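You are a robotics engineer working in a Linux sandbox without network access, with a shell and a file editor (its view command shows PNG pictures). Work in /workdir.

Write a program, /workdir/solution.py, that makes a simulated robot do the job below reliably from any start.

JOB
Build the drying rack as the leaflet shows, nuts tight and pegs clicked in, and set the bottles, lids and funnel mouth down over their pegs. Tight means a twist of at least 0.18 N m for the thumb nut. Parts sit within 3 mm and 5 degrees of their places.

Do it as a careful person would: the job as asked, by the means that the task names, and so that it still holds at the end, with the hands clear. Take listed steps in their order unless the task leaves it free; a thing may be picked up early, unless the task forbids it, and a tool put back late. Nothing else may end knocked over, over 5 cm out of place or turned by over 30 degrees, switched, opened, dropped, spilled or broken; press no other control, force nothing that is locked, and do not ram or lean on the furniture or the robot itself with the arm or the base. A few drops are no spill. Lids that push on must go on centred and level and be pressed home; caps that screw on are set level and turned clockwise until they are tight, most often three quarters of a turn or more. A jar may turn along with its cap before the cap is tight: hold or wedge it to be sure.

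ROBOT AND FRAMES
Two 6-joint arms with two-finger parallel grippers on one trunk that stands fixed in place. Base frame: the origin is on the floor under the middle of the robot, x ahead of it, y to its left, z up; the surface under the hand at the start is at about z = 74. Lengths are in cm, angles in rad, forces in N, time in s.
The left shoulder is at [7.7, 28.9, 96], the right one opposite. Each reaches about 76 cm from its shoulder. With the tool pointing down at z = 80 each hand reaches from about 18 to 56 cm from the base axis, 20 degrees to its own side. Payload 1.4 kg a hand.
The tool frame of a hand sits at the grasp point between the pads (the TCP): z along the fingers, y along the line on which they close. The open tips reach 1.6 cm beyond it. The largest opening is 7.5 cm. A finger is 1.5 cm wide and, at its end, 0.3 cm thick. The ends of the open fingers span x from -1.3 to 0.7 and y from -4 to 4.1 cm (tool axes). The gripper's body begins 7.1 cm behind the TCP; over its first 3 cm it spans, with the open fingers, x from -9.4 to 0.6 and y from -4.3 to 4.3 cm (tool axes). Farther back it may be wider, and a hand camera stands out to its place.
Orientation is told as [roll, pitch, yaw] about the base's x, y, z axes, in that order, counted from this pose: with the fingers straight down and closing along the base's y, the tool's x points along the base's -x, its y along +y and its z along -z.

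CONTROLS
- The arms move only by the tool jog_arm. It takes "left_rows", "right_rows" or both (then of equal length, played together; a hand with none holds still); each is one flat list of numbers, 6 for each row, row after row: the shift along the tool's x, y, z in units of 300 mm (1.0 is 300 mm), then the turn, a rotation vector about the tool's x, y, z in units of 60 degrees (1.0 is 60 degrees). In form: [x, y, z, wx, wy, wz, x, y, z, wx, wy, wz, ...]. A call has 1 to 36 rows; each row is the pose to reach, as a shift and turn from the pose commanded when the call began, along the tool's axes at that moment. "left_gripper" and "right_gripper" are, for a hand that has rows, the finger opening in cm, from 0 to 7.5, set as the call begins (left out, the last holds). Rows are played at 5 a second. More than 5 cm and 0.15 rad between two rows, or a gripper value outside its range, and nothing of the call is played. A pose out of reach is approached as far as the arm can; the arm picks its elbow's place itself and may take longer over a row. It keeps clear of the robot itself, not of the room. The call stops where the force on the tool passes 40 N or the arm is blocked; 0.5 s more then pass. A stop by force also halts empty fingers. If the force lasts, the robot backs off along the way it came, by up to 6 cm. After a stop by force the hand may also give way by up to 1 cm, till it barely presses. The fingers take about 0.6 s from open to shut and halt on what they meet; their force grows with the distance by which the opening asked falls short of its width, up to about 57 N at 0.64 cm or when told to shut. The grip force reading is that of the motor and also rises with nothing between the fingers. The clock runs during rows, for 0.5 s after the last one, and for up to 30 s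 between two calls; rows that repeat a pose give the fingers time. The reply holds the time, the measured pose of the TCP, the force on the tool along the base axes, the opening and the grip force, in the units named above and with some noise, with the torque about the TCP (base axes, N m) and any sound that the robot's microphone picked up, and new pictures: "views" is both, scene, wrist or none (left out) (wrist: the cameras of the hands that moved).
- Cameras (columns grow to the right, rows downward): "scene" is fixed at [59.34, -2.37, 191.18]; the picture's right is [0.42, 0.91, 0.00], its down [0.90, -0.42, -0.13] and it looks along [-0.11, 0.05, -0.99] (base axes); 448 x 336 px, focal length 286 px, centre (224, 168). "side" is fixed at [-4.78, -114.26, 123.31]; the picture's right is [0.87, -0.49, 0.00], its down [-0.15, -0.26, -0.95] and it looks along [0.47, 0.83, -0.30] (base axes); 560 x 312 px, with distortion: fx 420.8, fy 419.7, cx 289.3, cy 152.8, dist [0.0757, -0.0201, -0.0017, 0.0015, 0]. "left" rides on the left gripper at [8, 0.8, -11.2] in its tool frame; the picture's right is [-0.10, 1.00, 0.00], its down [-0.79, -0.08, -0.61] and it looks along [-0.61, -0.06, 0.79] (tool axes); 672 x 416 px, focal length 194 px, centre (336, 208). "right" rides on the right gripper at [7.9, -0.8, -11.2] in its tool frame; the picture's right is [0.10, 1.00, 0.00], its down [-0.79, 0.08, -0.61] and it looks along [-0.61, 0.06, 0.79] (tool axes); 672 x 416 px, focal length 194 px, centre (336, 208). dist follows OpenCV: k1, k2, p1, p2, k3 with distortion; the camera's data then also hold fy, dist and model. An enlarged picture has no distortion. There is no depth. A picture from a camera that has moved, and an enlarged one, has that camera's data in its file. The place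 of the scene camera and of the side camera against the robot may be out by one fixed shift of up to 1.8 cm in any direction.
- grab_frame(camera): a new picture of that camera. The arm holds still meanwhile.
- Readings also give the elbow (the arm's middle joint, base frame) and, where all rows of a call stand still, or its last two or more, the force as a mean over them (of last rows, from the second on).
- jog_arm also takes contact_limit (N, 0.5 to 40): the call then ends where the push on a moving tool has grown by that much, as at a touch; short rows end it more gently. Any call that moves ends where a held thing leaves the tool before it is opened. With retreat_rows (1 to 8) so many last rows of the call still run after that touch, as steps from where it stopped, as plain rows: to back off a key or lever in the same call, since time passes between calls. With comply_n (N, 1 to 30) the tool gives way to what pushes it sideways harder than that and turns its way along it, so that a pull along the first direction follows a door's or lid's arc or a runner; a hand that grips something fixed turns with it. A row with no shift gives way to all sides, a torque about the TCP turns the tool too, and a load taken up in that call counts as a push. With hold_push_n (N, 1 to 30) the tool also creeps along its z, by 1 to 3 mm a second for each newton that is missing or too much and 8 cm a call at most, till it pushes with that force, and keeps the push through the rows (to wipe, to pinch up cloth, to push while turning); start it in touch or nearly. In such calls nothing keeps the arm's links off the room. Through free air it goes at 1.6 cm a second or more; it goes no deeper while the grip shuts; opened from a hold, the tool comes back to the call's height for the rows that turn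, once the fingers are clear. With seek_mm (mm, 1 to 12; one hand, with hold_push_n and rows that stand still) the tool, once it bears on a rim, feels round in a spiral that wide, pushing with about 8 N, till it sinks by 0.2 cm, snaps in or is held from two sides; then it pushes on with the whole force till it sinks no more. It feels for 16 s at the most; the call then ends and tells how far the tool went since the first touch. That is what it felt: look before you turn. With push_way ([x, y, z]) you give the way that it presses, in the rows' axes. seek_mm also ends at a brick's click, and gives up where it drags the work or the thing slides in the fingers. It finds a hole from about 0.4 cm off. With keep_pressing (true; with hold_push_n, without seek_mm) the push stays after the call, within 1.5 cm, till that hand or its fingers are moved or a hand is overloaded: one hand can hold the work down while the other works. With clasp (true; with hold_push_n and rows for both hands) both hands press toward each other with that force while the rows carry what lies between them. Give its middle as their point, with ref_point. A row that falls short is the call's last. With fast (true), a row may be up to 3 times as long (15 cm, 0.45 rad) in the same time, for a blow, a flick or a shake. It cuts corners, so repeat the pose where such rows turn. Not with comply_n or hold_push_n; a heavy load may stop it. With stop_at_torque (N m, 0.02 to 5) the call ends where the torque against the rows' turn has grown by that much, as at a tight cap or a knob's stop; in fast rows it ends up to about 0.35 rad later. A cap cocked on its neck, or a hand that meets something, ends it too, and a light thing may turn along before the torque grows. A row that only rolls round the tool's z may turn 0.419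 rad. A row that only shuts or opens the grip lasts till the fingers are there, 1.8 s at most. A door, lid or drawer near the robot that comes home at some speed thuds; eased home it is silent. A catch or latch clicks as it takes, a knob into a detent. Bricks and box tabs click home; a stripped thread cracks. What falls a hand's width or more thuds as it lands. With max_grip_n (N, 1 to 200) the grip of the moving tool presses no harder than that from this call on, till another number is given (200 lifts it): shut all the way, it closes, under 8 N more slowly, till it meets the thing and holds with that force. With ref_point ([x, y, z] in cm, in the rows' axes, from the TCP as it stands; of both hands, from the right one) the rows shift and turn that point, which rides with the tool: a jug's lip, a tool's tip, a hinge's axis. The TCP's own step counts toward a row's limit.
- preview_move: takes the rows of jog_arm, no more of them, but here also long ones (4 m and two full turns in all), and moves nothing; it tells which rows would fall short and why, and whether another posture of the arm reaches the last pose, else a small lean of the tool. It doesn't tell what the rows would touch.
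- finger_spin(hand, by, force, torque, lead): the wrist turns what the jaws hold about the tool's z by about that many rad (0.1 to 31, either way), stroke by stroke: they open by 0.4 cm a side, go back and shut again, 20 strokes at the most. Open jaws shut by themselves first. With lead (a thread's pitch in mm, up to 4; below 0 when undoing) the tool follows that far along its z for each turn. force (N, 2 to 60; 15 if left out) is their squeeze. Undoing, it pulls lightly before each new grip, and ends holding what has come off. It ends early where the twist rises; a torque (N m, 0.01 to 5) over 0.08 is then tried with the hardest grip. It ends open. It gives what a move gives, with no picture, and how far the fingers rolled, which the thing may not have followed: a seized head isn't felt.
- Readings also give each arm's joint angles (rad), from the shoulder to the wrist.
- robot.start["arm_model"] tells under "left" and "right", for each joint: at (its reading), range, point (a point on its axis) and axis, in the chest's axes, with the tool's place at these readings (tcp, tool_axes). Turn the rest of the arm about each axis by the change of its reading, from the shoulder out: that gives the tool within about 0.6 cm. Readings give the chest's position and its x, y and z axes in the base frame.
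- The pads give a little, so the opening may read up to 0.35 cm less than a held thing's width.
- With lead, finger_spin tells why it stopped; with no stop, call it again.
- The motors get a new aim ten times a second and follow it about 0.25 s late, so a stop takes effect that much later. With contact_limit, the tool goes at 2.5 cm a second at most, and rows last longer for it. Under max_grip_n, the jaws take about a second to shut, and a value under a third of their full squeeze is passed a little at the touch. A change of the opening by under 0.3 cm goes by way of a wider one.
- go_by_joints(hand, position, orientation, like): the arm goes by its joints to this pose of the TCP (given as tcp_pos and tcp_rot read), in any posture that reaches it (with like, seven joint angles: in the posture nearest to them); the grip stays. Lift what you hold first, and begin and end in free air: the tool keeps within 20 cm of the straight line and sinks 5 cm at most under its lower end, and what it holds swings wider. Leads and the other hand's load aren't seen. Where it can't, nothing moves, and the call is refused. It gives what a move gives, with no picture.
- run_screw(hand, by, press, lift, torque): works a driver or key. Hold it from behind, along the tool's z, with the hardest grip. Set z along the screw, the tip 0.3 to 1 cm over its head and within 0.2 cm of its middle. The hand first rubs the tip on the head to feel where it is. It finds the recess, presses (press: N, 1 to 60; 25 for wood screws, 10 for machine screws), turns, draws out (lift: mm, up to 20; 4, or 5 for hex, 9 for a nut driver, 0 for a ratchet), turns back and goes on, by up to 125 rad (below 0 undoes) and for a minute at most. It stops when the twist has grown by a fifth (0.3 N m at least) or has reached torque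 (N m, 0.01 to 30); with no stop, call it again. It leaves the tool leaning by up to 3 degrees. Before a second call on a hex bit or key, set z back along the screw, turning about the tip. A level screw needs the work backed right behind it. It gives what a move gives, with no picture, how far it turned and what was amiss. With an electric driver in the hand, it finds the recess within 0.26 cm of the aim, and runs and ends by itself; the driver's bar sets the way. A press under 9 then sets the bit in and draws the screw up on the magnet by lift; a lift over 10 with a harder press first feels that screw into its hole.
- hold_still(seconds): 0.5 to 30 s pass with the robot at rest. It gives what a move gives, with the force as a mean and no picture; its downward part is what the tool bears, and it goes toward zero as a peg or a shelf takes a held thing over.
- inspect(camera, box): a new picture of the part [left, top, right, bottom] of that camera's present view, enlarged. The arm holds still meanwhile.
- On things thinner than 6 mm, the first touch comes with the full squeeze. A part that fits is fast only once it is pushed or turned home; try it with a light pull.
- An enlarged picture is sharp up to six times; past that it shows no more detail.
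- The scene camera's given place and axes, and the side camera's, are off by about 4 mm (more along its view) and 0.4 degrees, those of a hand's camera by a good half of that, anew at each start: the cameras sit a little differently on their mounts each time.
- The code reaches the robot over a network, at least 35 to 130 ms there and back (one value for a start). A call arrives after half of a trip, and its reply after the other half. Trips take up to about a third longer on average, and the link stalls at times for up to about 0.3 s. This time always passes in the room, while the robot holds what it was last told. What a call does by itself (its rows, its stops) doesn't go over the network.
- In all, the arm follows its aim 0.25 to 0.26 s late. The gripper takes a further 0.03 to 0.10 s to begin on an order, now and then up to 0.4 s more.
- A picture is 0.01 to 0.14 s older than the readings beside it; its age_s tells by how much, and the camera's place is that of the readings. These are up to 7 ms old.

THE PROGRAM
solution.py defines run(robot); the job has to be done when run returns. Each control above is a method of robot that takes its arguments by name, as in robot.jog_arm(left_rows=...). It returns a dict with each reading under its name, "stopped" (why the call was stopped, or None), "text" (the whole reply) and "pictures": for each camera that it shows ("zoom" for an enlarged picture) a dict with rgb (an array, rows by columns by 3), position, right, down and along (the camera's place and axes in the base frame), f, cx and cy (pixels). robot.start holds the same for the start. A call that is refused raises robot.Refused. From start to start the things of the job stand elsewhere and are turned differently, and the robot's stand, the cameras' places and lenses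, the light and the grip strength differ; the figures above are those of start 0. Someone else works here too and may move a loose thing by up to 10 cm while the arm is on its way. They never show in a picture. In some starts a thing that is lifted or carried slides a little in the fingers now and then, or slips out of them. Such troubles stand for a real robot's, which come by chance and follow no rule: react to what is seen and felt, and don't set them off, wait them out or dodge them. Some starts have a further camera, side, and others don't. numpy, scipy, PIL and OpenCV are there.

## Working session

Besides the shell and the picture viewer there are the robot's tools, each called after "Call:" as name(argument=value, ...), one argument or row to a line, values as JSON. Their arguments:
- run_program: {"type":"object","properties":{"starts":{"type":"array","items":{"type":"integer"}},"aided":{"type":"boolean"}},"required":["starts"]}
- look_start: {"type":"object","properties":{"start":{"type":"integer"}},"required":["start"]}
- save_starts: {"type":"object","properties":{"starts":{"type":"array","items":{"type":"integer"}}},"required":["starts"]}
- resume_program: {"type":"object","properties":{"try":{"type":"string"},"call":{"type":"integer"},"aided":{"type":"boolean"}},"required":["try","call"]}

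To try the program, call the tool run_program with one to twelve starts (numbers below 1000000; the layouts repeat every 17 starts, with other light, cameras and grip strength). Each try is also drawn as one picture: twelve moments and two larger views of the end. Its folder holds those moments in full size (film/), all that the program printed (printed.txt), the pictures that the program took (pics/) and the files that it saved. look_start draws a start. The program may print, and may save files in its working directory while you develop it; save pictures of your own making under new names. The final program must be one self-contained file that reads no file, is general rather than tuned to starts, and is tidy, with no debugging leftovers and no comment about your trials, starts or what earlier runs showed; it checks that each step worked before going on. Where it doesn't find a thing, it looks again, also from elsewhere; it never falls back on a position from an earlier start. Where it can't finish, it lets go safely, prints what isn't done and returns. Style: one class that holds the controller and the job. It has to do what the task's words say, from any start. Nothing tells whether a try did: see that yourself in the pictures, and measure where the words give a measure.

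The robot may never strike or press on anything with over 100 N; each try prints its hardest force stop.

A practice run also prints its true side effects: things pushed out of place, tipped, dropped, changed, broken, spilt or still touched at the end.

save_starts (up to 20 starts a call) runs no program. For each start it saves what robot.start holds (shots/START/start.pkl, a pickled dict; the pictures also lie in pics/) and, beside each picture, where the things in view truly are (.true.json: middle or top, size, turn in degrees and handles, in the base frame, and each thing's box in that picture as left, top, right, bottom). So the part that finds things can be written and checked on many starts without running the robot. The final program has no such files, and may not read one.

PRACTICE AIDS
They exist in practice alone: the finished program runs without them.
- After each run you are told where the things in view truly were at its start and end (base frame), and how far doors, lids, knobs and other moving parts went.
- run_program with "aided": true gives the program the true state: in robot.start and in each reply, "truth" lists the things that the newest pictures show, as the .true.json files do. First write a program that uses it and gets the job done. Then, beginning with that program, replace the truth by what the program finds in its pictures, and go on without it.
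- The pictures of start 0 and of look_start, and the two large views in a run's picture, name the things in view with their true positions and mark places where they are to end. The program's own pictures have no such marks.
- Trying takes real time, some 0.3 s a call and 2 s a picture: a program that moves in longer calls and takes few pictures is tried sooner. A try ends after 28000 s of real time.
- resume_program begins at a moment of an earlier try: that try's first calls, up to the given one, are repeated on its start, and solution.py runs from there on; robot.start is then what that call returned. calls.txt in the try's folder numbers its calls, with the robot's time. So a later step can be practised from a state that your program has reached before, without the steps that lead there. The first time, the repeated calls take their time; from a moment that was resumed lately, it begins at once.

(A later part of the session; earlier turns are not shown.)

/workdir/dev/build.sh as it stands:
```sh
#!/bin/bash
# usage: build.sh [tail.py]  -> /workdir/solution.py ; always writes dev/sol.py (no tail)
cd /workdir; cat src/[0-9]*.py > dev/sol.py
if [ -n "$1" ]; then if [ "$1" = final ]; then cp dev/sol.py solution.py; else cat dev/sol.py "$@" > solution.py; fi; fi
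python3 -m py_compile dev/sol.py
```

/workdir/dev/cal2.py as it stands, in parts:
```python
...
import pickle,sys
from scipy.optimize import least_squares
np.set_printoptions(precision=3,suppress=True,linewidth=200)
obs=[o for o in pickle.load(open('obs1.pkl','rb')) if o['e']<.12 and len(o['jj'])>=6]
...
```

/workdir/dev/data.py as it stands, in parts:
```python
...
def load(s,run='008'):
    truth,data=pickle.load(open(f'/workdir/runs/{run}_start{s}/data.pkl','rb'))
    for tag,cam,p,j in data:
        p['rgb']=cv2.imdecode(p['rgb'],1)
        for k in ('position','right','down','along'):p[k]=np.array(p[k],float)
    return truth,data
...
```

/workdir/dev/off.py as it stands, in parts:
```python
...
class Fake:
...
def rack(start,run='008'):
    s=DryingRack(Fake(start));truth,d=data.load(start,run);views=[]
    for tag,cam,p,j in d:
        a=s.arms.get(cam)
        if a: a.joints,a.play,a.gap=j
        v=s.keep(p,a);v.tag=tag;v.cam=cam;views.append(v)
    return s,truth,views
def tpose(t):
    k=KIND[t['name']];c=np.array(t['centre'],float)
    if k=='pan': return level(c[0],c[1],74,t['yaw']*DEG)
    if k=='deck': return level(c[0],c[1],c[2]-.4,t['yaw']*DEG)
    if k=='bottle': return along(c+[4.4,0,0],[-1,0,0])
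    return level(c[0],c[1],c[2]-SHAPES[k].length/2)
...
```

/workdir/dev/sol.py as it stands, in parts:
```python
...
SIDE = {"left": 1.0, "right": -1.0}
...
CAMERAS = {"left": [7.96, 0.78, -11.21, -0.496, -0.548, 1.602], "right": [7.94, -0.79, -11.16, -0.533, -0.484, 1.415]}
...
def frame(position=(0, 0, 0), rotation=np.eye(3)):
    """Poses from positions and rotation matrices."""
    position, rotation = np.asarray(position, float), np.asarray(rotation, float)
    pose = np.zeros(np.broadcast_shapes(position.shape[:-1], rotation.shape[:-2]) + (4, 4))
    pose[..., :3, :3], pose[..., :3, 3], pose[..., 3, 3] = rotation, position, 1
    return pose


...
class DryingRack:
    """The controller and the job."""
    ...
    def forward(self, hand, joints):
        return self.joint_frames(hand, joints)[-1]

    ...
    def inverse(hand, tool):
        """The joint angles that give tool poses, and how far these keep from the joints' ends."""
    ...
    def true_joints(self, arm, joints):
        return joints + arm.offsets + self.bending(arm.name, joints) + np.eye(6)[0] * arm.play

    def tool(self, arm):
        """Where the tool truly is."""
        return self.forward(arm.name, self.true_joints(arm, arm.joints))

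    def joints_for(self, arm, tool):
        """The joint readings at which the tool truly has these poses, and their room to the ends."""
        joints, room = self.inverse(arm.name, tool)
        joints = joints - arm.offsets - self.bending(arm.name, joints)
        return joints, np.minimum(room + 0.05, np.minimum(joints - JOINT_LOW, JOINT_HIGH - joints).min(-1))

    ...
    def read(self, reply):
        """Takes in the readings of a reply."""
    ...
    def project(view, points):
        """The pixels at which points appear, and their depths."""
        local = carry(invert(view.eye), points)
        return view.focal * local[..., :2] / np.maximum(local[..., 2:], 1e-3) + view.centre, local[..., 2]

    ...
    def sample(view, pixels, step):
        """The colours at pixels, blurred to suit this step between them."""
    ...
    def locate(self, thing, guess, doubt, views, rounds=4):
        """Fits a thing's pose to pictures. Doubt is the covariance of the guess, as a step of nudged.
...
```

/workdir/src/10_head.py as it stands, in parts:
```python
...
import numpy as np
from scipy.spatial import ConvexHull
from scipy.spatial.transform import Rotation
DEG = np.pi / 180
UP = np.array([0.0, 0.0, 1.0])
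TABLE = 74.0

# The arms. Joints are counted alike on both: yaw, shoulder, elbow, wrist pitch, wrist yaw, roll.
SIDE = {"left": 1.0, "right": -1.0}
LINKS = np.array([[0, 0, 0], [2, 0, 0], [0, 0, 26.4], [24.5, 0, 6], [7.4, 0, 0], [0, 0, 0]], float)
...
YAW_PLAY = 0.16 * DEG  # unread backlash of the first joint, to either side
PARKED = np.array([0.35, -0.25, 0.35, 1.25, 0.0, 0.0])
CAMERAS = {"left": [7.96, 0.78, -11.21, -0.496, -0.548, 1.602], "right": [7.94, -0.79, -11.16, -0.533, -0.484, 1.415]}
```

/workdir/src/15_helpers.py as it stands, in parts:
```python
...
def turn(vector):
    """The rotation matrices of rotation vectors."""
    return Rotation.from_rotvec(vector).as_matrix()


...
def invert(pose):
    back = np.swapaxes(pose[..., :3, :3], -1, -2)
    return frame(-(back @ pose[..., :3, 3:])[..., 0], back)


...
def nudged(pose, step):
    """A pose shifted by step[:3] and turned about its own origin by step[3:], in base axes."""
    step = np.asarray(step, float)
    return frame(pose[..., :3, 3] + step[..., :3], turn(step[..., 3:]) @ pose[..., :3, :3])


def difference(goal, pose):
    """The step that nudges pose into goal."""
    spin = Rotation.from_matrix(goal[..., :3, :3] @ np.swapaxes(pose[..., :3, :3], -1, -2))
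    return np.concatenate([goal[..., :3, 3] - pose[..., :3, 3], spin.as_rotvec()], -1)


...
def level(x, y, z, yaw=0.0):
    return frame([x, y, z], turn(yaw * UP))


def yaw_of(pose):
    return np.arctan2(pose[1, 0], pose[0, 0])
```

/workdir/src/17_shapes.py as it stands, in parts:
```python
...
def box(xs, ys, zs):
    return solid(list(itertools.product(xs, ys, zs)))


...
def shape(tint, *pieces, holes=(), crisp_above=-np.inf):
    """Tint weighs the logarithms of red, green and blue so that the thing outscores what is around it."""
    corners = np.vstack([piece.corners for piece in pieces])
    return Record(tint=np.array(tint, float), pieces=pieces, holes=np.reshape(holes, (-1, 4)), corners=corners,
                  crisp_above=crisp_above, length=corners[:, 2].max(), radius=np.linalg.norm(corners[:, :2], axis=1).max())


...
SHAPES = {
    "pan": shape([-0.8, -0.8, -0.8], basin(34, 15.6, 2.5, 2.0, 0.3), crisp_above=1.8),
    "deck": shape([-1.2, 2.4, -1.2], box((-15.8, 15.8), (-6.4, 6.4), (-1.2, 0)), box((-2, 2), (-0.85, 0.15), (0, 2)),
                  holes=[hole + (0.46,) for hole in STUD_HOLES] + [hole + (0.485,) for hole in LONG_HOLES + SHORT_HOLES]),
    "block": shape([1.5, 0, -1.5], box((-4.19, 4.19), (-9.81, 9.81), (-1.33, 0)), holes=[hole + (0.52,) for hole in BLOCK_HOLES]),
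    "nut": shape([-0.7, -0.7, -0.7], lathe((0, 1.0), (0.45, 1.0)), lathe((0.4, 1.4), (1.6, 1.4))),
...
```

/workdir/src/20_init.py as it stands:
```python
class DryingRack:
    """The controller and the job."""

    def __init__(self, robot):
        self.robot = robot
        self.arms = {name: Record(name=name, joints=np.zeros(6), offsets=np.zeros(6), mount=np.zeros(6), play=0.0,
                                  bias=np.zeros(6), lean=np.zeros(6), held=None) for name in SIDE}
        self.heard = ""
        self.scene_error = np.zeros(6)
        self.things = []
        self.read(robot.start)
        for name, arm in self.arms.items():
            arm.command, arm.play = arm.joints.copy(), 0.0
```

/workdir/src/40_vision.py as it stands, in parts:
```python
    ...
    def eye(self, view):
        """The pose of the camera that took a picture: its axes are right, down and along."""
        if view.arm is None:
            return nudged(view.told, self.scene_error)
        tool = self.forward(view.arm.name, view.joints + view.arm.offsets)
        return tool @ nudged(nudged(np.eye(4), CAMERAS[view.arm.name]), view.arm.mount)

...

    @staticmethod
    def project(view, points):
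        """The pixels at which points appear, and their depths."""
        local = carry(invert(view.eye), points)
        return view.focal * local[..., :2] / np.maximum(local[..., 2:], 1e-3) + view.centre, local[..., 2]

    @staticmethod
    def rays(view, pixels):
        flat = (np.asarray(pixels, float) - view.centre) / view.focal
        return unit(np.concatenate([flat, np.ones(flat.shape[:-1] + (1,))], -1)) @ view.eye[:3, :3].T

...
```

View /tmp/a.png

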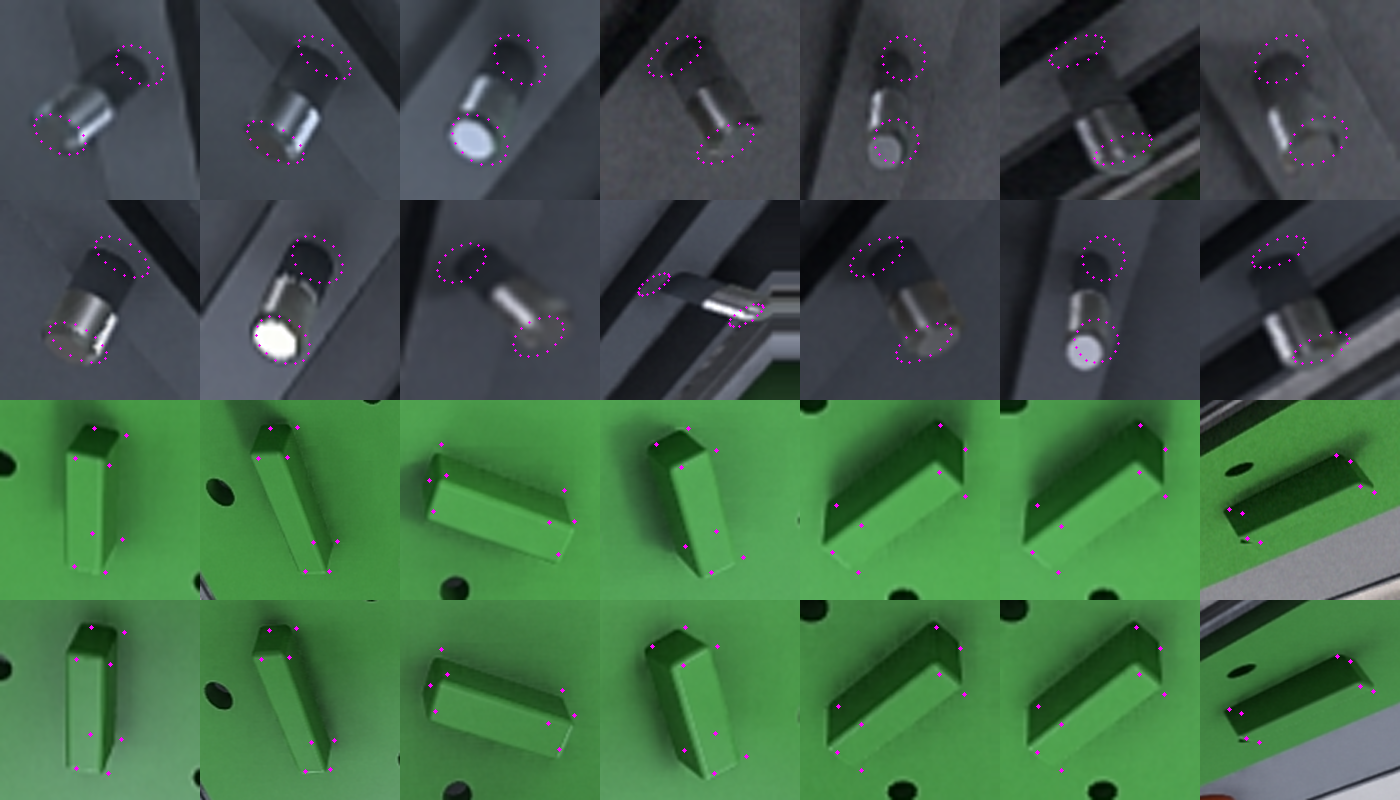

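View /tmp/b.png

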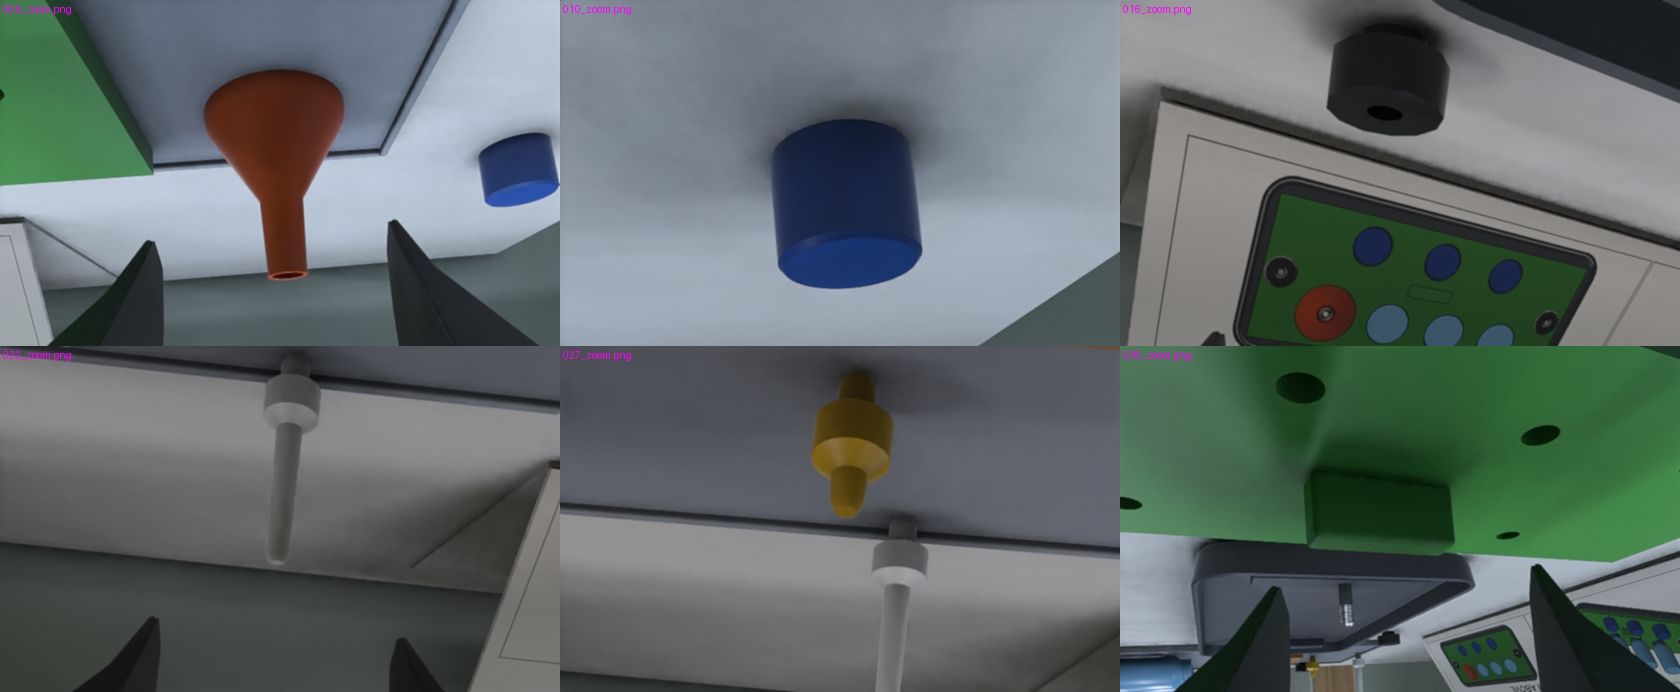

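```bash
cd /workdir; python3 - <<'E'
s=open('src/17_shapes.py').read()
s=s.replace("box((-2, 2), (-0.85, 0.15), (0, 2))","box((-2.1, 2.1), (-1, 0), (0, 2))").replace("(-6.4, 6.4), (-1.2, 0)","(-6.38, 6.38), (-1.2, 0)").replace('''"block": shape(''','''"block": shape(''')
open('src/17_shapes.py','w').write(s)
s=open('src/15_helpers.py').read()
s=s.rstrip('\n')+'''


def spread(shift, spin, rise=None, yaw=None):
    """The covariance of a pose from its deviations: sideways, tilting, and up and about the vertical."""
    return np.diag(np.square([shift, shift, shift if rise is None else rise, spin, spin, spin if yaw is None else yaw]))


def swung(doubt, pivot, pose):
    """The covariance of a pose that rides on a pivot with this covariance."""
    lever = np.eye(6)
    lever[:3, 3:] = np.cross(np.eye(3), pose[:3, 3] - pivot[:3, 3]).T
    return lever @ doubt @ lever.T


def peaks(values, apart, count, least):
    """The indices of the highest local maxima of a map."""
    tops = np.argwhere((values >= cv2.dilate(values, np.ones((2 * apart + 1,) * 2, np.uint8))) & (values > least))
    return tops[np.argsort(-values[tuple(tops.T)])[:count]]


'''
open('src/15_helpers.py','w').write(s)
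s=open('src/10_head.py').read()
s=s.replace("from scipy.spatial import ConvexHull","from scipy.optimize import least_squares\nfrom scipy.spatial import ConvexHull")
s=s.replace("TABLE = 74.0\n","TABLE = 74.0\nCELL = 0.25\nGRID = np.stack(np.meshgrid(np.arange(12, 88, CELL), np.arange(-78, 78, CELL), indexing=\"ij\"), -1)\n")
open('src/10_head.py','w').write(s)
E
cat > src/45_calib.py <<'E'
    # ------------------------------------------------------------------ landmarks and calibration

    def top_view(self, view, height):
        """A picture laid flat on the grid at this height, and where it shows anything."""
        pixels, depths = self.project(view, np.dstack([GRID, np.full(GRID.shape[:2], height)]))
        shown = (depths > 2) & (pixels > 1).all(-1) & (pixels < view.size - 1).all(-1)
        return self.sample(view, np.clip(pixels, -9, 999), 1), shown

    def find_landmark(self, kind, views):
        """Searches the pictures of one camera pose for the pan, the deck or the block."""
        form, thing, best = SHAPES[kind], Record(kind=kind, pose=None), None
        colours, shown = self.top_view(views[0], TABLE + 2)
        tint = cv2.resize(np.log(colours + 12) @ form.tint.astype(np.float32), None, None, 0.5, 0.5, cv2.INTER_AREA)
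        shown, half = shown[::2, ::2].astype(np.float32), form.corners[:, :2].max(0)
        offsets = np.stack(np.meshgrid(*[np.arange(-42, 43) * 2 * CELL] * 2, indexing="ij"), -1)
        yaws, merits = np.arange(-90, 90, 7.5) * DEG, []
        for yaw in yaws:
            beyond = (np.abs(offsets @ turn(yaw * UP)[:2, :2]) - half).max(-1)
            zones = [(beyond < 0) & (beyond > -2.5), (beyond > 0.5) & (beyond < 2.5)]
            inner, outer = (cv2.filter2D(tint, -1, (zone / zone.sum()).astype(np.float32)) for zone in zones)
            merits.append((inner - outer) * shown)
        for row, column in peaks(np.max(merits, 0), 8, 4, 0.1):
            yaw = yaws[np.argmax([merit[row, column] for merit in merits])]
            for flip in (0, np.pi) if len(form.holes) else (0,):
                guess = level(*GRID[2 * row, 2 * column], LANDMARK_HEIGHTS[kind], yaw + flip)
                fit = self.locate(thing, guess, spread(0.7, 0.01, 0.2, 0.07), views[:1], 5)
                fit = self.locate(thing, fit.pose, spread(0.3, 0.01, 0.3, 0.01), views)
                if fit.points > 60 and fit.score > 0.45 and (best is None or fit.score > best.score):
                    best = fit
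        if best is not None:
            thing.pose = level(*best.pose[:2, 3], LANDMARK_HEIGHTS[kind], yaw_of(best.pose))
            return thing
        return None

    def sight_landmarks(self, views, shift, spin):
        """Where the landmarks appear from one camera pose, which is in doubt by a shift and a spin."""
        sightings, eye = [], views[0].eye
        for thing in self.things:
            if thing.kind in LANDMARK_HEIGHTS:
                fit = self.locate(thing, thing.pose, swung(spread(shift, spin), eye, thing.pose), views[:1], 6)
                fit = self.locate(thing, fit.pose, swung(spread(0.15, 0.003), eye, thing.pose), views)
                if fit.points > 50 and fit.score > 0.5:
                    doubt = np.linalg.inv(fit.told / 4 + 1e-4 * np.eye(6))
                    doubt += swung(spread(0.03, 0.12 * DEG if views[0].arm else 0), eye, thing.pose)
                    sightings.append(Record(view=views[0], thing=thing, seen=invert(eye) @ fit.pose,
                                            weight=np.linalg.inv(np.linalg.cholesky(doubt))))
        return sightings

    def calibrate(self, sightings):
        """Fits the joints' offsets, the cameras' mounts and the landmarks' poses to the sightings."""
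        marks = [thing for thing in self.things if thing.kind in LANDMARK_HEIGHTS]
        poses, arms = [mark.pose for mark in marks], list(self.arms.values())
        spreads = np.r_[[1.0] * 3, [0.4 * DEG] * 3, np.tile(np.r_[0.5 * DEG, [2.2 * DEG] * 5, [0.2] * 3, [0.25 * DEG] * 3], 2),
                        np.tile([3, 3, BLOCKZ, 0.001, 0.001, 0.1], len(marks))]
        groups = [(arm, [one for one in sightings if one.view.arm is arm]) for arm in [None] + arms]

        def misfit(values):
            blocks = (values * spreads).reshape(-1, 6)
            self.scene_error, arms[0].offsets, arms[0].mount, arms[1].offsets, arms[1].mount = blocks[:5]
            for mark, pose, step in zip(marks, poses, blocks[5:]):
                mark.pose = nudged(pose, step)
            misses = [values]
            for arm, group in groups:
                if group:
                    eyes = self.eye(Record(arm=arm, joints=np.array([one.view.joints for one in group])) if arm else group[0].view)
                    steps = difference(eyes @ [one.seen for one in group], np.array([one.thing.pose for one in group]))
                    steps = np.einsum("nij,nj->ni", [one.weight for one in group], steps)
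                    misses.append((steps / (1 + (steps ** 2).sum(1, keepdims=True) / 30) ** 0.35).ravel())
            return np.concatenate(misses)

        known = np.r_[self.scene_error, arms[0].offsets, arms[0].mount, arms[1].offsets, arms[1].mount, np.zeros(6 * len(marks))]
        return misfit(least_squares(misfit, known / spreads, method="lm", xtol=1e-4, ftol=1e-4).x)

E
python3 - <<'E'
s=open('/workdir/src/17_shapes.py').read()
s=s.replace('STEM = ','LANDMARK_HEIGHTS = {"pan": TABLE, "deck": TABLE + 1.8, "block": TABLE + 2.0}\nBLOCKZ = 0.02\nSTEM = ')
open('/workdir/src/17_shapes.py','w').write(s)
E
cat >> dev/off.py <<'E'
def stations(V): return [V[:9]]+[V[i:i+3] for i in range(9,len(V),3)]
def calib(s,V,log=False):
    St=stations(V)
    for k in LANDMARK_HEIGHTS:
        t=s.find_landmark(k,St[0])
        if t: s.things.append(t)
        elif log: print('not found',k)
    for sh,sp in ((1,2.5*DEG),(.3,.4*DEG)):
        S=[]
        for st in St: S+=s.sight_landmarks(st,*((sh,sp) if st[0].arm else (.3,.003)))
        m=s.calibrate(S)
        for v in V: v.eye=s.eye(v)
    return S,m
E
dev/build.sh; cat > /tmp/t4.py <<'E'
from off import *
sol.BLOCKZ=np.float64(.02)
for st in map(int,sys.argv[1:]):
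    s,truth,V=rack(st);t0=time.time()
    T={t['name']:t for t in truth}
    S,m=calib(s,V,True)
    r=np.linalg.norm(m[30+6*len(s.things):].reshape(-1,6),axis=1)
    print(st,round(time.time()-t0,1),len(S),'res med/max',np.median(r).round(1),r.max().round(1),*[difference(t.pose,tpose(T[n]))[[0,1,5]]*[1,1,57] for t,n in zip(s.things,('drip pan','peg deck'))],(s.things[-1].pose[:3,3]-s.things[0].pose[:3,3]),round(yaw_of(s.things[-1].pose)*57,1))
    print('    ',*[np.r_[np.degrees(a.offsets),a.mount[:3]] for a in s.arms.values()],'block res z',np.median([difference(o.view.eye@o.seen,o.thing.pose)[2] for o in S if o.thing.kind=='block']).round(2))
    pickle.dump((s.scene_error,[(a.offsets,a.mount) for a in s.arms.values()],s.things),open(f'/tmp/cal{st}.pkl','wb'))
E
(dev/py /tmp/t4.py 0 1 2 3 5 6 > /tmp/o1 2>&1 &  dev/py /tmp/t4.py 8 10 12 13 15 16 >/tmp/o2 2>&1; wait); cat /tmp/o1 /tmp/o2
```

```text
0 14.0 32 res med/max 1.9 4.7 [0.08 0.13 0.34] [-0.03  0.07  0.27] [  0.33 -32.56   1.94] 0.3
     [ 0.65 -0.68 -0.49 -0.16 -2.31  3.91  0.09  0.1   0.15] [ 0.98 -0.44 -1.58 -0.04 -2.32  2.62 -0.    0.06  0.33] block res z -0.05
1 16.2 31 res med/max 1.8 3.7 [-0.64 -0.87 -1.02] [-0.2  -0.87 -1.02] [ -0.5  -32.6    1.98] -1.0
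     [-0.96 -1.18  0.01 -0.67 -0.55 -3.73  0.06  0.05  0.24] [-0.72 -0.25 -0.46  2.48 -1.06 -0.41  0.06 -0.07  0.19] block res z 0.0
2 21.7 30 res med/max 2.2 4.7 [0.15 1.54 1.99] [-0.82  1.45  2.02] [  1.34 -32.41   1.93] 2.1
     [ 2.8  -0.   -0.73  1.68 -2.13  2.04 -0.01 -0.07  0.03] [ 1.58 -0.1  -2.25 -2.94  1.28  1.61  0.05 -0.09  0.25] block res z -0.03
3 20.1 30 res med/max 1.6 3.2 [ 0.27 -0.14 -0.31] [ 0.39 -0.16 -0.41] [ -1.57 -31.15   1.98] -0.3
     [-1.2   0.04 -1.43 -0.    2.27  0.33 -0.11 -0.19 -0.1 ] [ 0.14 -0.52 -0.7   0.15 -0.68  0.12 -0.03 -0.01  0.21] block res z -0.0
5 14.2 29 res med/max 1.7 4.3 [-1.7   0.24 -0.03] [-1.7   0.29 -0.06] [  0.08 -32.45   2.  ] 0.0
     [-1.33 -0.55  0.31  2.79  3.52  0.99 -0.15 -0.01  0.1 ] [-0.05  0.09 -0.95  4.5   0.58  2.86  0.28 -0.23 -0.24] block res z 0.03
6 14.2 30 res med/max 2.6 4.7 [-0.52  1.73  1.78] [-1.39  1.55  1.83] [  1.11 -32.43   1.95] 1.7
     [ 2.33 -0.06 -0.49  3.24 -0.37 -1.45  0.41  0.08 -0.36] [ 1.22 -0.51 -1.63 -0.92  2.32  4.56  0.33 -0.16  0.26] block res z -0.04
8 15.8 32 res med/max 1.5 4.0 [-0.08 -0.23 -0.36] [ 0.15 -0.33 -0.42] [ -0.09 -32.6    1.93] -0.4
     [-0.92 -1.11 -0.12 -0.81  1.37 -2.05  0.06 -0.24  0.12] [-0.41  0.21 -1.66  1.2   0.15 -0.3   0.05 -0.07 -0.  ] block res z -0.04
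10 16.8 32 res med/max 1.9 4.2 [-0.3  -1.11 -1.37] [ 0.4  -1.16 -1.51] [ -0.65 -32.61   1.96] -1.3
     [-1.41 -1.09 -0.11 -1.24 -0.55  1.29  0.25  0.24  0.17] [-1.03 -0.02 -1.16  3.01 -0.41 -1.96  0.07 -0.16  0.1 ] block res z -0.04
12 22.2 32 res med/max 2.0 4.1 [-0.16 -0.21 -0.06] [-0.08 -0.16 -0.12] [  0.14 -32.46   1.94] 0.0
     [ 0.29 -0.59 -0.6  -0.03 -1.27 -0.99 -0.18 -0.02  0.03] [-0.09 -0.02 -1.76  1.13  0.35 -1.31  0.27 -0.13  0.2 ] block res z 0.01
13 19.0 32 res med/max 2.1 3.2 [0.72 1.5  2.54] [-0.5   1.34  2.91] [  1.57 -32.59   1.97] 2.6
     [ 2.95  0.16 -0.87  2.01 -2.11  3.91 -0.19  0.19  0.12] [ 2.64 -1.27 -1.57 -3.72 -0.39 -1.45  0.45  0.11 -0.18] block res z -0.03
15 15.5 32 res med/max 2.0 4.3 [-0.2   0.42  0.84] [-0.55  0.38  0.75] [  0.64 -32.64   1.95] 0.9
     [ 0.45 -0.29 -0.71  1.19  0.55 -1.35 -0.02  0.03  0.39] [ 1.37 -0.25 -1.33 -0.66 -1.33 -1.67  0.21 -0.16  0.2 ] block res z -0.03
16 14.8 33 res med/max 2.0 4.2 [-0.27  0.29  0.15] [-0.31  0.21  0.18] [  0.19 -32.62   1.97] 0.1
     [ 0.42 -0.97 -0.45  0.53 -0.46 -0.8   0.15 -0.04 -0.12] [-0.58 -0.12 -1.43  0.95  2.37  1.5   0.19 -0.25  0.12] block res z 0.0
```

```bash
cd /workdir; cat > /tmp/t5.py <<'E'
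from off import *
for st in (13,2,10,5):
    S=Fake(st).start;print(st,S['chest position'],S['chest axes'])
    s,truth,V=rack(st);T={t['name']:t for t in truth}
    S,m=calib(s,V)
    for t,n in zip(s.things,('drip pan','peg deck')): t.pose=tpose(T[n])
    print(' scene err',s.scene_error*[1,1,1,57,57,57])
    for o in S:
        if o.view.arm is None and o.thing.kind!='block': print('  scene raw',o.thing.kind,difference(o.view.told@o.seen,o.thing.pose)*[1,1,1,57,57,57])
    for h,a in s.arms.items():
        G=[o for o in S if o.view.arm is a and o.thing.kind!='block']
        for sb in (1e-4,1.):
            sp=np.r_[[3*DEG]*6,[.2]*3,[.25*DEG]*3,[sb]*3,sb*DEG,sb*DEG,0]
            def f(x):
                v=x*sp;a.offsets,a.mount=v[:6],v[6:12];B=frame([6,30*SIDE[h],96]);B=nudged(B,v[12:])@invert(B)
                return np.concatenate([x]+[o.weight@difference(B@s.eye(o.view)@o.seen,o.thing.pose) for o in G])
            r=least_squares(f,np.zeros(18));v=r.x*sp
            print('  ',h,len(G),round(2*r.cost,1),np.degrees(v[:6]),v[6:9],v[12:15],np.degrees(v[15:17]))
E
dev/py /tmp/t5.py
```

```text
13 [0.01, 0.01, 96.0] [[1.0, 0.0, 0.0], [0.0, 1.0, 0.0], [0.0, 0.0, 1.0]]
 scene err [ 0.8   0.62 -0.18  0.2   0.12  2.16]
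  scene raw pan [ 0.53 -0.72  0.11 -0.18 -0.08  0.42]
  scene raw deck [ 0.28 -0.81  0.05 -0.24 -0.09  0.78]
   left 11 210.2 [ 0.9   1.13 -2.27  2.35 -2.02  4.63] [-0.34  0.21  0.25] [ 0.  0. -0.] [-0. -0.]
   left 11 65.7 [ 0.17  1.15  0.04  0.95 -2.08  3.96] [-0.23  0.18  0.14] [0.68 0.28 0.28] [-0.17 -1.16]
   right 9 112.0 [ 0.83 -4.88  3.5  -5.4  -0.13 -0.99] [ 0.16  0.35 -0.37] [-0.  0. -0.] [0. 0.]
   right 9 29.4 [ 0.32 -1.51 -1.14 -3.88 -0.52 -1.39] [ 0.25 -0.06 -0.25] [-1.89  0.38 -0.24] [ 0.11 -0.15]
2 [0.0, -0.01, 96.01] [[1.0, 0.0, 0.0], [0.0, 1.0, 0.0], [0.0, 0.0, 1.0]]
 scene err [ 1.35  1.19 -0.7  -0.22  0.18  1.74]
  scene raw pan [ 0.46 -0.16  0.75  0.06 -0.2   0.27]
  scene raw deck [ 0.18 -0.05  1.02  0.12 -0.17  0.27]
   left 11 141.5 [ 0.91  1.28 -2.45  2.18 -2.4   2.16] [-0.09 -0.15  0.06] [ 0. -0.  0.] [ 0. -0.]
   left 11 47.8 [ 0.91  0.6  -0.47  1.47 -2.32  2.14] [-0.01 -0.11  0.01] [ 0.63 -0.09 -0.06] [ 0.25 -0.8 ]
   right 8 116.9 [ 0.14 -2.76  2.46 -5.05  1.39  1.81] [ 0.01 -0.16  0.27] [-0. -0. -0.] [-0. -0.]
   right 8 24.1 [ 0.01 -0.27 -1.02 -3.71  1.69  1.93] [-0.16 -0.1   0.27] [-1.34 -0.45 -0.81] [-0.09 -1.29]
10 [0.0, 0.0, 95.98] [[1.0, 0.0004, 0.0], [-0.0004, 1.0, 0.0], [0.0, 0.0, 1.0]]
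 scene err [-0.48  0.03 -0.52  0.04  0.33 -0.91]
  scene raw pan [ 1.33 -0.56  0.59 -0.01 -0.25 -0.38]
  scene raw deck [ 1.44 -0.65  0.69  0.04 -0.23 -0.58]
   left 12 98.1 [-0.01 -1.77  0.87 -1.58 -0.47  1.24] [0.33 0.19 0.18] [-0. -0. -0.] [0. 0.]
   left 12 51.2 [ 0.12  0.19 -1.73 -0.43 -0.68  1.32] [0.22 0.29 0.14] [-0.68 -0.1  -0.34] [ 0.27 -0.6 ]
   right 9 118.8 [ 0.13  2.12 -4.29  3.68 -0.46 -2.34] [-0.15 -0.39  0.22] [0. 0. 0.] [ 0. -0.]
   right 9 27.7 [ 0.57  0.6   0.54  1.73 -0.42 -1.94] [-0.07 -0.26  0.17] [ 1.31  0.05 -0.  ] [ 0.5  -1.27]
5 [-0.01, 0.01, 95.97] [[1.0, 0.0, 0.0], [0.0, 1.0, 0.0], [0.0, 0.0, 1.0]]
 scene err [-0.7   0.62 -0.31 -0.33  0.07  0.03]
  scene raw pan [-0.71  0.48  0.12  0.21 -0.06 -0.03]
  scene raw deck [-0.83  0.53  0.74  0.25  0.06 -0.11]
   left 10 543.8 [-0.91  2.47 -2.88  2.95  3.28  1.29] [-0.51 -0.06  0.28] [ 0. -0.  0.] [ 0. -0.]
   left 10 47.1 [-1.17  0.92 -0.04  2.48  3.14  1.02] [-0.28  0.08  0.14] [ 1.28 -0.28 -0.06] [ 0.5  -1.34]
   right 8 92.5 [-1.12  2.65 -3.35  4.25  0.43  1.78] [ 0.   -0.6  -0.18] [ 0. -0.  0.] [-0. -0.]
   right 8 18.4 [ 0.02 -0.09  1.31  2.39  0.77  2.78] [ 0.14 -0.22 -0.12] [ 1.88 -0.37  0.52] [ 0.13 -0.4 ]
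```

```bash
cd /workdir; cat > /tmp/t6a.py <<'E'
from off import *
for st in map(int,sys.argv[1:]):
    s,truth,V=rack(st);T={t['name']:t for t in truth}
    S,m=calib(s,V)
    pan=s.things[0].pose;fix=tpose(T['drip pan'])@invert(pan)
    out=[]
    for o in S:
        if o.view.arm is None: continue
        k=o.thing.kind;P=tpose(T['drip pan']) if k=='pan' else tpose(T['peg deck']) if k=='deck' else fix@o.thing.pose
        out.append((o.view.arm.name,k,o.view.joints,o.seen,o.weight,P))
    pickle.dump(out,open(f'/tmp/sight{st}.pkl','wb'))
E
(dev/py /tmp/t6a.py 0 1 2 3 5 6 &  dev/py /tmp/t6a.py 8 10 12 13 15 16; wait)
cat > /tmp/t6.py <<'E'
from off import *
s=DryingRack(Fake(0))
D=[]
for st in (0,1,2,3,5,6,8,10,12,13,15,16):
    o=pickle.load(open(f'/tmp/sight{st}.pkl','rb'))
    for h in SIDE:
        G=[x for x in o if x[0]==h];D.append((st,h,*[np.array([g[i] for g in G]) for i in (2,3,4,5)],np.array([g[1]=='block' for g in G])))
def solve(d,sb,st_,sr,ret=False):
    st,h,J,seen,W,P,blk=d
    sp=np.r_[[3*DEG]*6,[st_]*3,[.25*DEG]*3,[sb]*3,sr,sr,0,.2,.2,.005]
    def f(x):
        v=x*sp;B=frame([6,30*SIDE[h],96]);B=nudged(B,v[12:18])@invert(B)
        E=B@s.forward(h,J+v[:6])@nudged(nudged(np.eye(4),CAMERAS[h]),v[6:12])
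        Q=nudged(P,blk[:,None]*np.r_[v[18:20],0,0,0,v[20]])
        return np.concatenate([x,np.einsum('nij,nj->ni',W,difference(E@seen,Q)).ravel()])
    r=least_squares(f,np.zeros(21),method='lm');return 2*r.cost,r.x*sp
for name,a in (('none',(1e-4,.2,1e-5)),('base',(1.5,.2,1e-5)),('tool',(1e-4,1.5,1e-5)),('base+rot',(1.5,.2,DEG)),('all',(1.5,1.5,DEG))):
    R=[solve(d,*a) for d in D];X=np.array([r[1] for r in R]);print(name,np.round([r[0] for r in R]).astype(int),'n',sum(len(d[2]) for d in D)/24)
    if name.startswith('base'):
        X[:,:6]/=DEG;X[:,9:12]/=DEG;X[:,15:18]/=DEG
        for k in (0,1):print('  mean',X[k::2].mean(0)[:17],'\n  sd  ',X[k::2].std(0)[:17])
    if name=='base':
        for d,r in list(zip(D,R))[:10]:
            q=d[2].mean(0);print(d[:2],r[1][12:15],difference(s.forward(d[1],q+r[1][:6]),s.forward(d[1],q))[:3])
E
dev/py /tmp/t6.py
```

```text
none [ 81  66  95 185 148 400  67  78 576 341 299 316  70  94 101 248 104  93 232 484 119  96 116 140] n 14.125
base [ 81  62  76  51  64 134  38  73 133  50  86 121  56  72  65  82 103  82 106  51  63  75 108 114] n 14.125
  mean [-0.01 -0.55 -0.38  0.6  -0.17  0.18  0.06 -0.02  0.09 -0.11 -0.09  0.01  0.36 -0.02  0.06  0.   -0.  ] 
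  sd   [0.59 0.35 0.84 1.2  1.77 2.33 0.2  0.14 0.17 0.15 0.16 0.04 0.69 0.17 0.38 0.   0.  ]
  mean [ 0.25 -0.19 -0.48 -0.59  0.06  0.62  0.18 -0.1   0.2   0.01 -0.18  0.03  0.07 -0.09  0.47 -0.   -0.  ] 
  sd   [0.36 0.44 1.86 2.03 1.39 2.03 0.13 0.09 0.18 0.12 0.13 0.03 1.21 0.33 0.63 0.   0.  ]
(0, 'left') [ 0.04 -0.02 -0.08] [0.32 0.01 0.73]
(0, 'right') [-0.21  0.19 -0.01] [0.62 0.31 1.05]
(1, 'left') [-0.08  0.33  0.11] [ 0.34 -0.65  0.63]
(1, 'right') [1.35 0.02 0.14] [-1.01 -0.07  0.16]
(2, 'left') [ 0.87 -0.09 -0.07] [-0.58  0.06  0.38]
(2, 'right') [-1.85 -0.37  0.3 ] [2.37 1.27 0.87]
(3, 'left') [-0.45 -0.22  0.42] [0.7  0.24 0.24]
(3, 'right') [ 0.24 -0.28  0.61] [0.03 0.41 0.14]
(5, 'left') [ 1.59 -0.27  0.42] [-1.09  0.75 -0.24]
(5, 'right') [ 1.84 -0.28  0.83] [-1.57  0.02 -0.4 ]
tool [ 80  61  93 180 147 398  66  75 567 336 291 303  67  94  96 245 103  88 227 471 112  92 115 135] n 14.125
base+rot [64 34 46 43 53 54 38 45 51 41 79 57 49 35 56 49 50 42 78 45 47 55 51 53] n 14.125
  mean [-0.    0.23 -0.78  0.72 -0.3   0.17  0.01  0.02  0.08 -0.03  0.01 -0.01  0.19  0.   -0.11  0.16 -0.7 ] 
  sd   [0.55 0.45 0.79 1.22 1.73 2.32 0.22 0.14 0.16 0.11 0.1  0.04 0.65 0.17 0.35 0.18 0.37]
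  mean [ 0.19  0.34 -0.08 -1.06  0.22  0.66  0.1  -0.12  0.2  -0.02 -0.01  0.04 -0.17 -0.08  0.37 -0.03 -0.91] 
  sd   [0.4  0.37 1.07 2.01 1.48 2.1  0.13 0.09 0.2  0.12 0.09 0.03 1.17 0.32 0.32 0.25 0.26]
all [63 27 43 41 53 47 36 42 48 37 70 49 47 34 51 47 49 39 76 41 43 47 50 50] n 14.125
```

```bash
cd /workdir; python3 - <<'E'
def sub(f,*pairs):
    s=open(f).read()
    for a,b in zip(pairs[::2],pairs[1::2]):
        assert a in s,(f,a)
        s=s.replace(a,b)
    open(f,'w').write(s)
open('/workdir/dev/ed.py','w').write('''def sub(f,*pairs):
    f='/workdir/'+f;s=open(f).read()
    for a,b in zip(pairs[::2],pairs[1::2]):
        assert a in s,(f,a)
        s=s.replace(a,b)
    open(f,'w').write(s)
''')
sub('src/30_arm.py','''    def tool(self, arm):
        """Where the tool truly is."""
        return self.forward(arm.name, self.true_joints(arm, arm.joints))
''','''    @staticmethod
    def footing(arm):
        """What takes an arm from where it is told to stand to where it truly stands."""
        foot = frame([6, 30 * SIDE[arm.name], 96])
        return nudged(foot, arm.base + BASE_TILT) @ invert(foot)

    def tool(self, arm, joints=None):
        """Where the tool truly is, now or at these joint readings."""
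        return self.footing(arm) @ self.forward(arm.name, self.true_joints(arm, arm.joints if joints is None else joints))
''',"joints, room = self.inverse(arm.name, tool)","joints, room = self.inverse(arm.name, invert(self.footing(arm)) @ tool)")
sub('src/10_head.py',"PARKED =","BASE_TILT = np.array([0, 0, 0, 0, -0.8 * DEG, 0])\nPARKED =")
sub('src/20_init.py',"mount=np.zeros(6),","base=np.zeros(6), mount=np.zeros(6),")
sub('src/40_vision.py',"tool = self.forward(view.arm.name, view.joints + view.arm.offsets)","tool = self.footing(view.arm) @ self.forward(view.arm.name, view.joints + view.arm.offsets)")
sub('src/45_calib.py','''        spreads = np.r_[[1.0] * 3, [0.4 * DEG] * 3, np.tile(np.r_[0.5 * DEG, [2.2 * DEG] * 5, [0.2] * 3, [0.25 * DEG] * 3], 2),
                        np.tile([3, 3, BLOCKZ, 0.001, 0.001, 0.1], len(marks))]
''','''        of_arm = np.r_[np.array([0.6, 0.6, 1.3, 2.0, 2.0, 2.3]) * DEG, 1.2, 0.4, 0.5, 0.3 * DEG, 0.35 * DEG, 1e-5,
                       [0.2] * 3, [0.2 * DEG] * 3]
        spreads = np.r_[[0.9] * 3, [0.35 * DEG] * 3, of_arm, of_arm, np.tile([3, 3, 0.02, 0.001, 0.001, 0.1], len(marks))]
''','''            self.scene_error, arms[0].offsets, arms[0].mount, arms[1].offsets, arms[1].mount = blocks[:5]
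            for mark, pose, step in zip(marks, poses, blocks[5:]):''','''            self.scene_error = blocks[0]
            for arm, block in zip(arms, (blocks[1:4], blocks[4:7])):
                arm.offsets, arm.base, arm.mount = block
            for mark, pose, step in zip(marks, poses, blocks[7:]):''','''        known = np.r_[self.scene_error, arms[0].offsets, arms[0].mount, arms[1].offsets, arms[1].mount, np.zeros(6 * len(marks))]
''','''        known = np.concatenate([self.scene_error] + [np.r_[arm.offsets, arm.base, arm.mount] for arm in arms]
                               + [np.zeros(6 * len(marks))])
''')
sub('src/17_shapes.py','BLOCKZ = 0.02\n','','"block": TABLE + 2.0','"block": TABLE + 1.95')
sub('/tmp/t4.py',"m[30+6","m[42+6","sol.BLOCKZ=np.float64(.02)\n","","(a.offsets,a.mount) for","(a.offsets,a.base,a.mount) for","print('    ',","0 and print('    ',","/tmp/cal{st}","/workdir/dev/cal/{st}")
E
mkdir -p dev/cal; cat >> dev/off.py <<'E'
def cal(st):
    s,truth,V=rack(st);s.scene_error,A,s.things=pickle.load(open(f'/workdir/dev/cal/{st}.pkl','rb'))
    for a,x in zip(s.arms.values(),A): a.offsets,a.base,a.mount=x
    for v in V: v.eye=s.eye(v)
    T={t['name']:t for t in truth};s.fix=s.things[0].pose@invert(tpose(T['drip pan']))
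    return s,truth,V
ALL=(0,1,2,3,5,6,8,10,12,13,15,16)
E
dev/build.sh; (dev/py /tmp/t4.py 0 1 2 3 5 6 > /tmp/o1 2>&1 &  dev/py /tmp/t4.py 8 10 12 13 15 16 >/tmp/o2 2>&1; wait); cat /tmp/o1 /tmp/o2
```

```text
0 20.1 32 res med/max 1.5 3.4 [ 0.06 -0.1  -0.1 ] [ 0.2  -0.16 -0.11] [  0.15 -32.56   1.91] -0.1
1 22.7 31 res med/max 1.5 3.3 [ 0.02 -0.23 -0.07] [-0.04 -0.19 -0.17] [ -0.01 -32.6    1.96] -0.1
2 20.6 30 res med/max 1.5 3.7 [0.48 0.11 0.1 ] [0.42 0.13 0.19] [  0.21 -32.42   1.9 ] 0.2
3 22.3 30 res med/max 1.3 3.0 [ 0.    0.16 -0.03] [-0.03  0.11 -0.06] [ -1.4  -31.13   1.95] -0.0
5 20.0 29 res med/max 1.4 4.1 [-1.04  0.34  0.17] [-1.18  0.35  0.19] [  0.18 -32.45   1.93] 0.2
6 21.7 30 res med/max 1.5 3.2 [-0.27  0.42  0.08] [-0.31  0.36  0.1 ] [  0.13 -32.45   1.89] 0.1
8 20.7 32 res med/max 1.5 3.1 [-0.26  0.13  0.08] [-0.28  0.02  0.06] [  0.13 -32.56   1.91] 0.1
10 23.0 32 res med/max 1.5 3.8 [ 0.27 -0.28 -0.34] [ 0.47 -0.39 -0.49] [ -0.09 -32.6    1.93] -0.3
12 21.3 32 res med/max 1.5 3.2 [-0.11 -0.11  0.01] [-0.14 -0.08  0.03] [  0.16 -32.44   1.91] 0.1
13 24.2 32 res med/max 1.5 2.4 [ 0.64 -0.06  0.15] [ 0.56 -0.13  0.59] [  0.18 -32.62   1.95] 0.2
15 21.2 32 res med/max 1.7 3.6 [ 0.08 -0.2  -0.24] [ 0.22 -0.22 -0.26] [ -0.02 -32.6    1.93] -0.2
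16 21.9 33 res med/max 1.7 3.2 [ 0.02  0.21 -0.06] [0.04 0.15 0.  ] [  0.06 -32.61   1.94] -0.0
```

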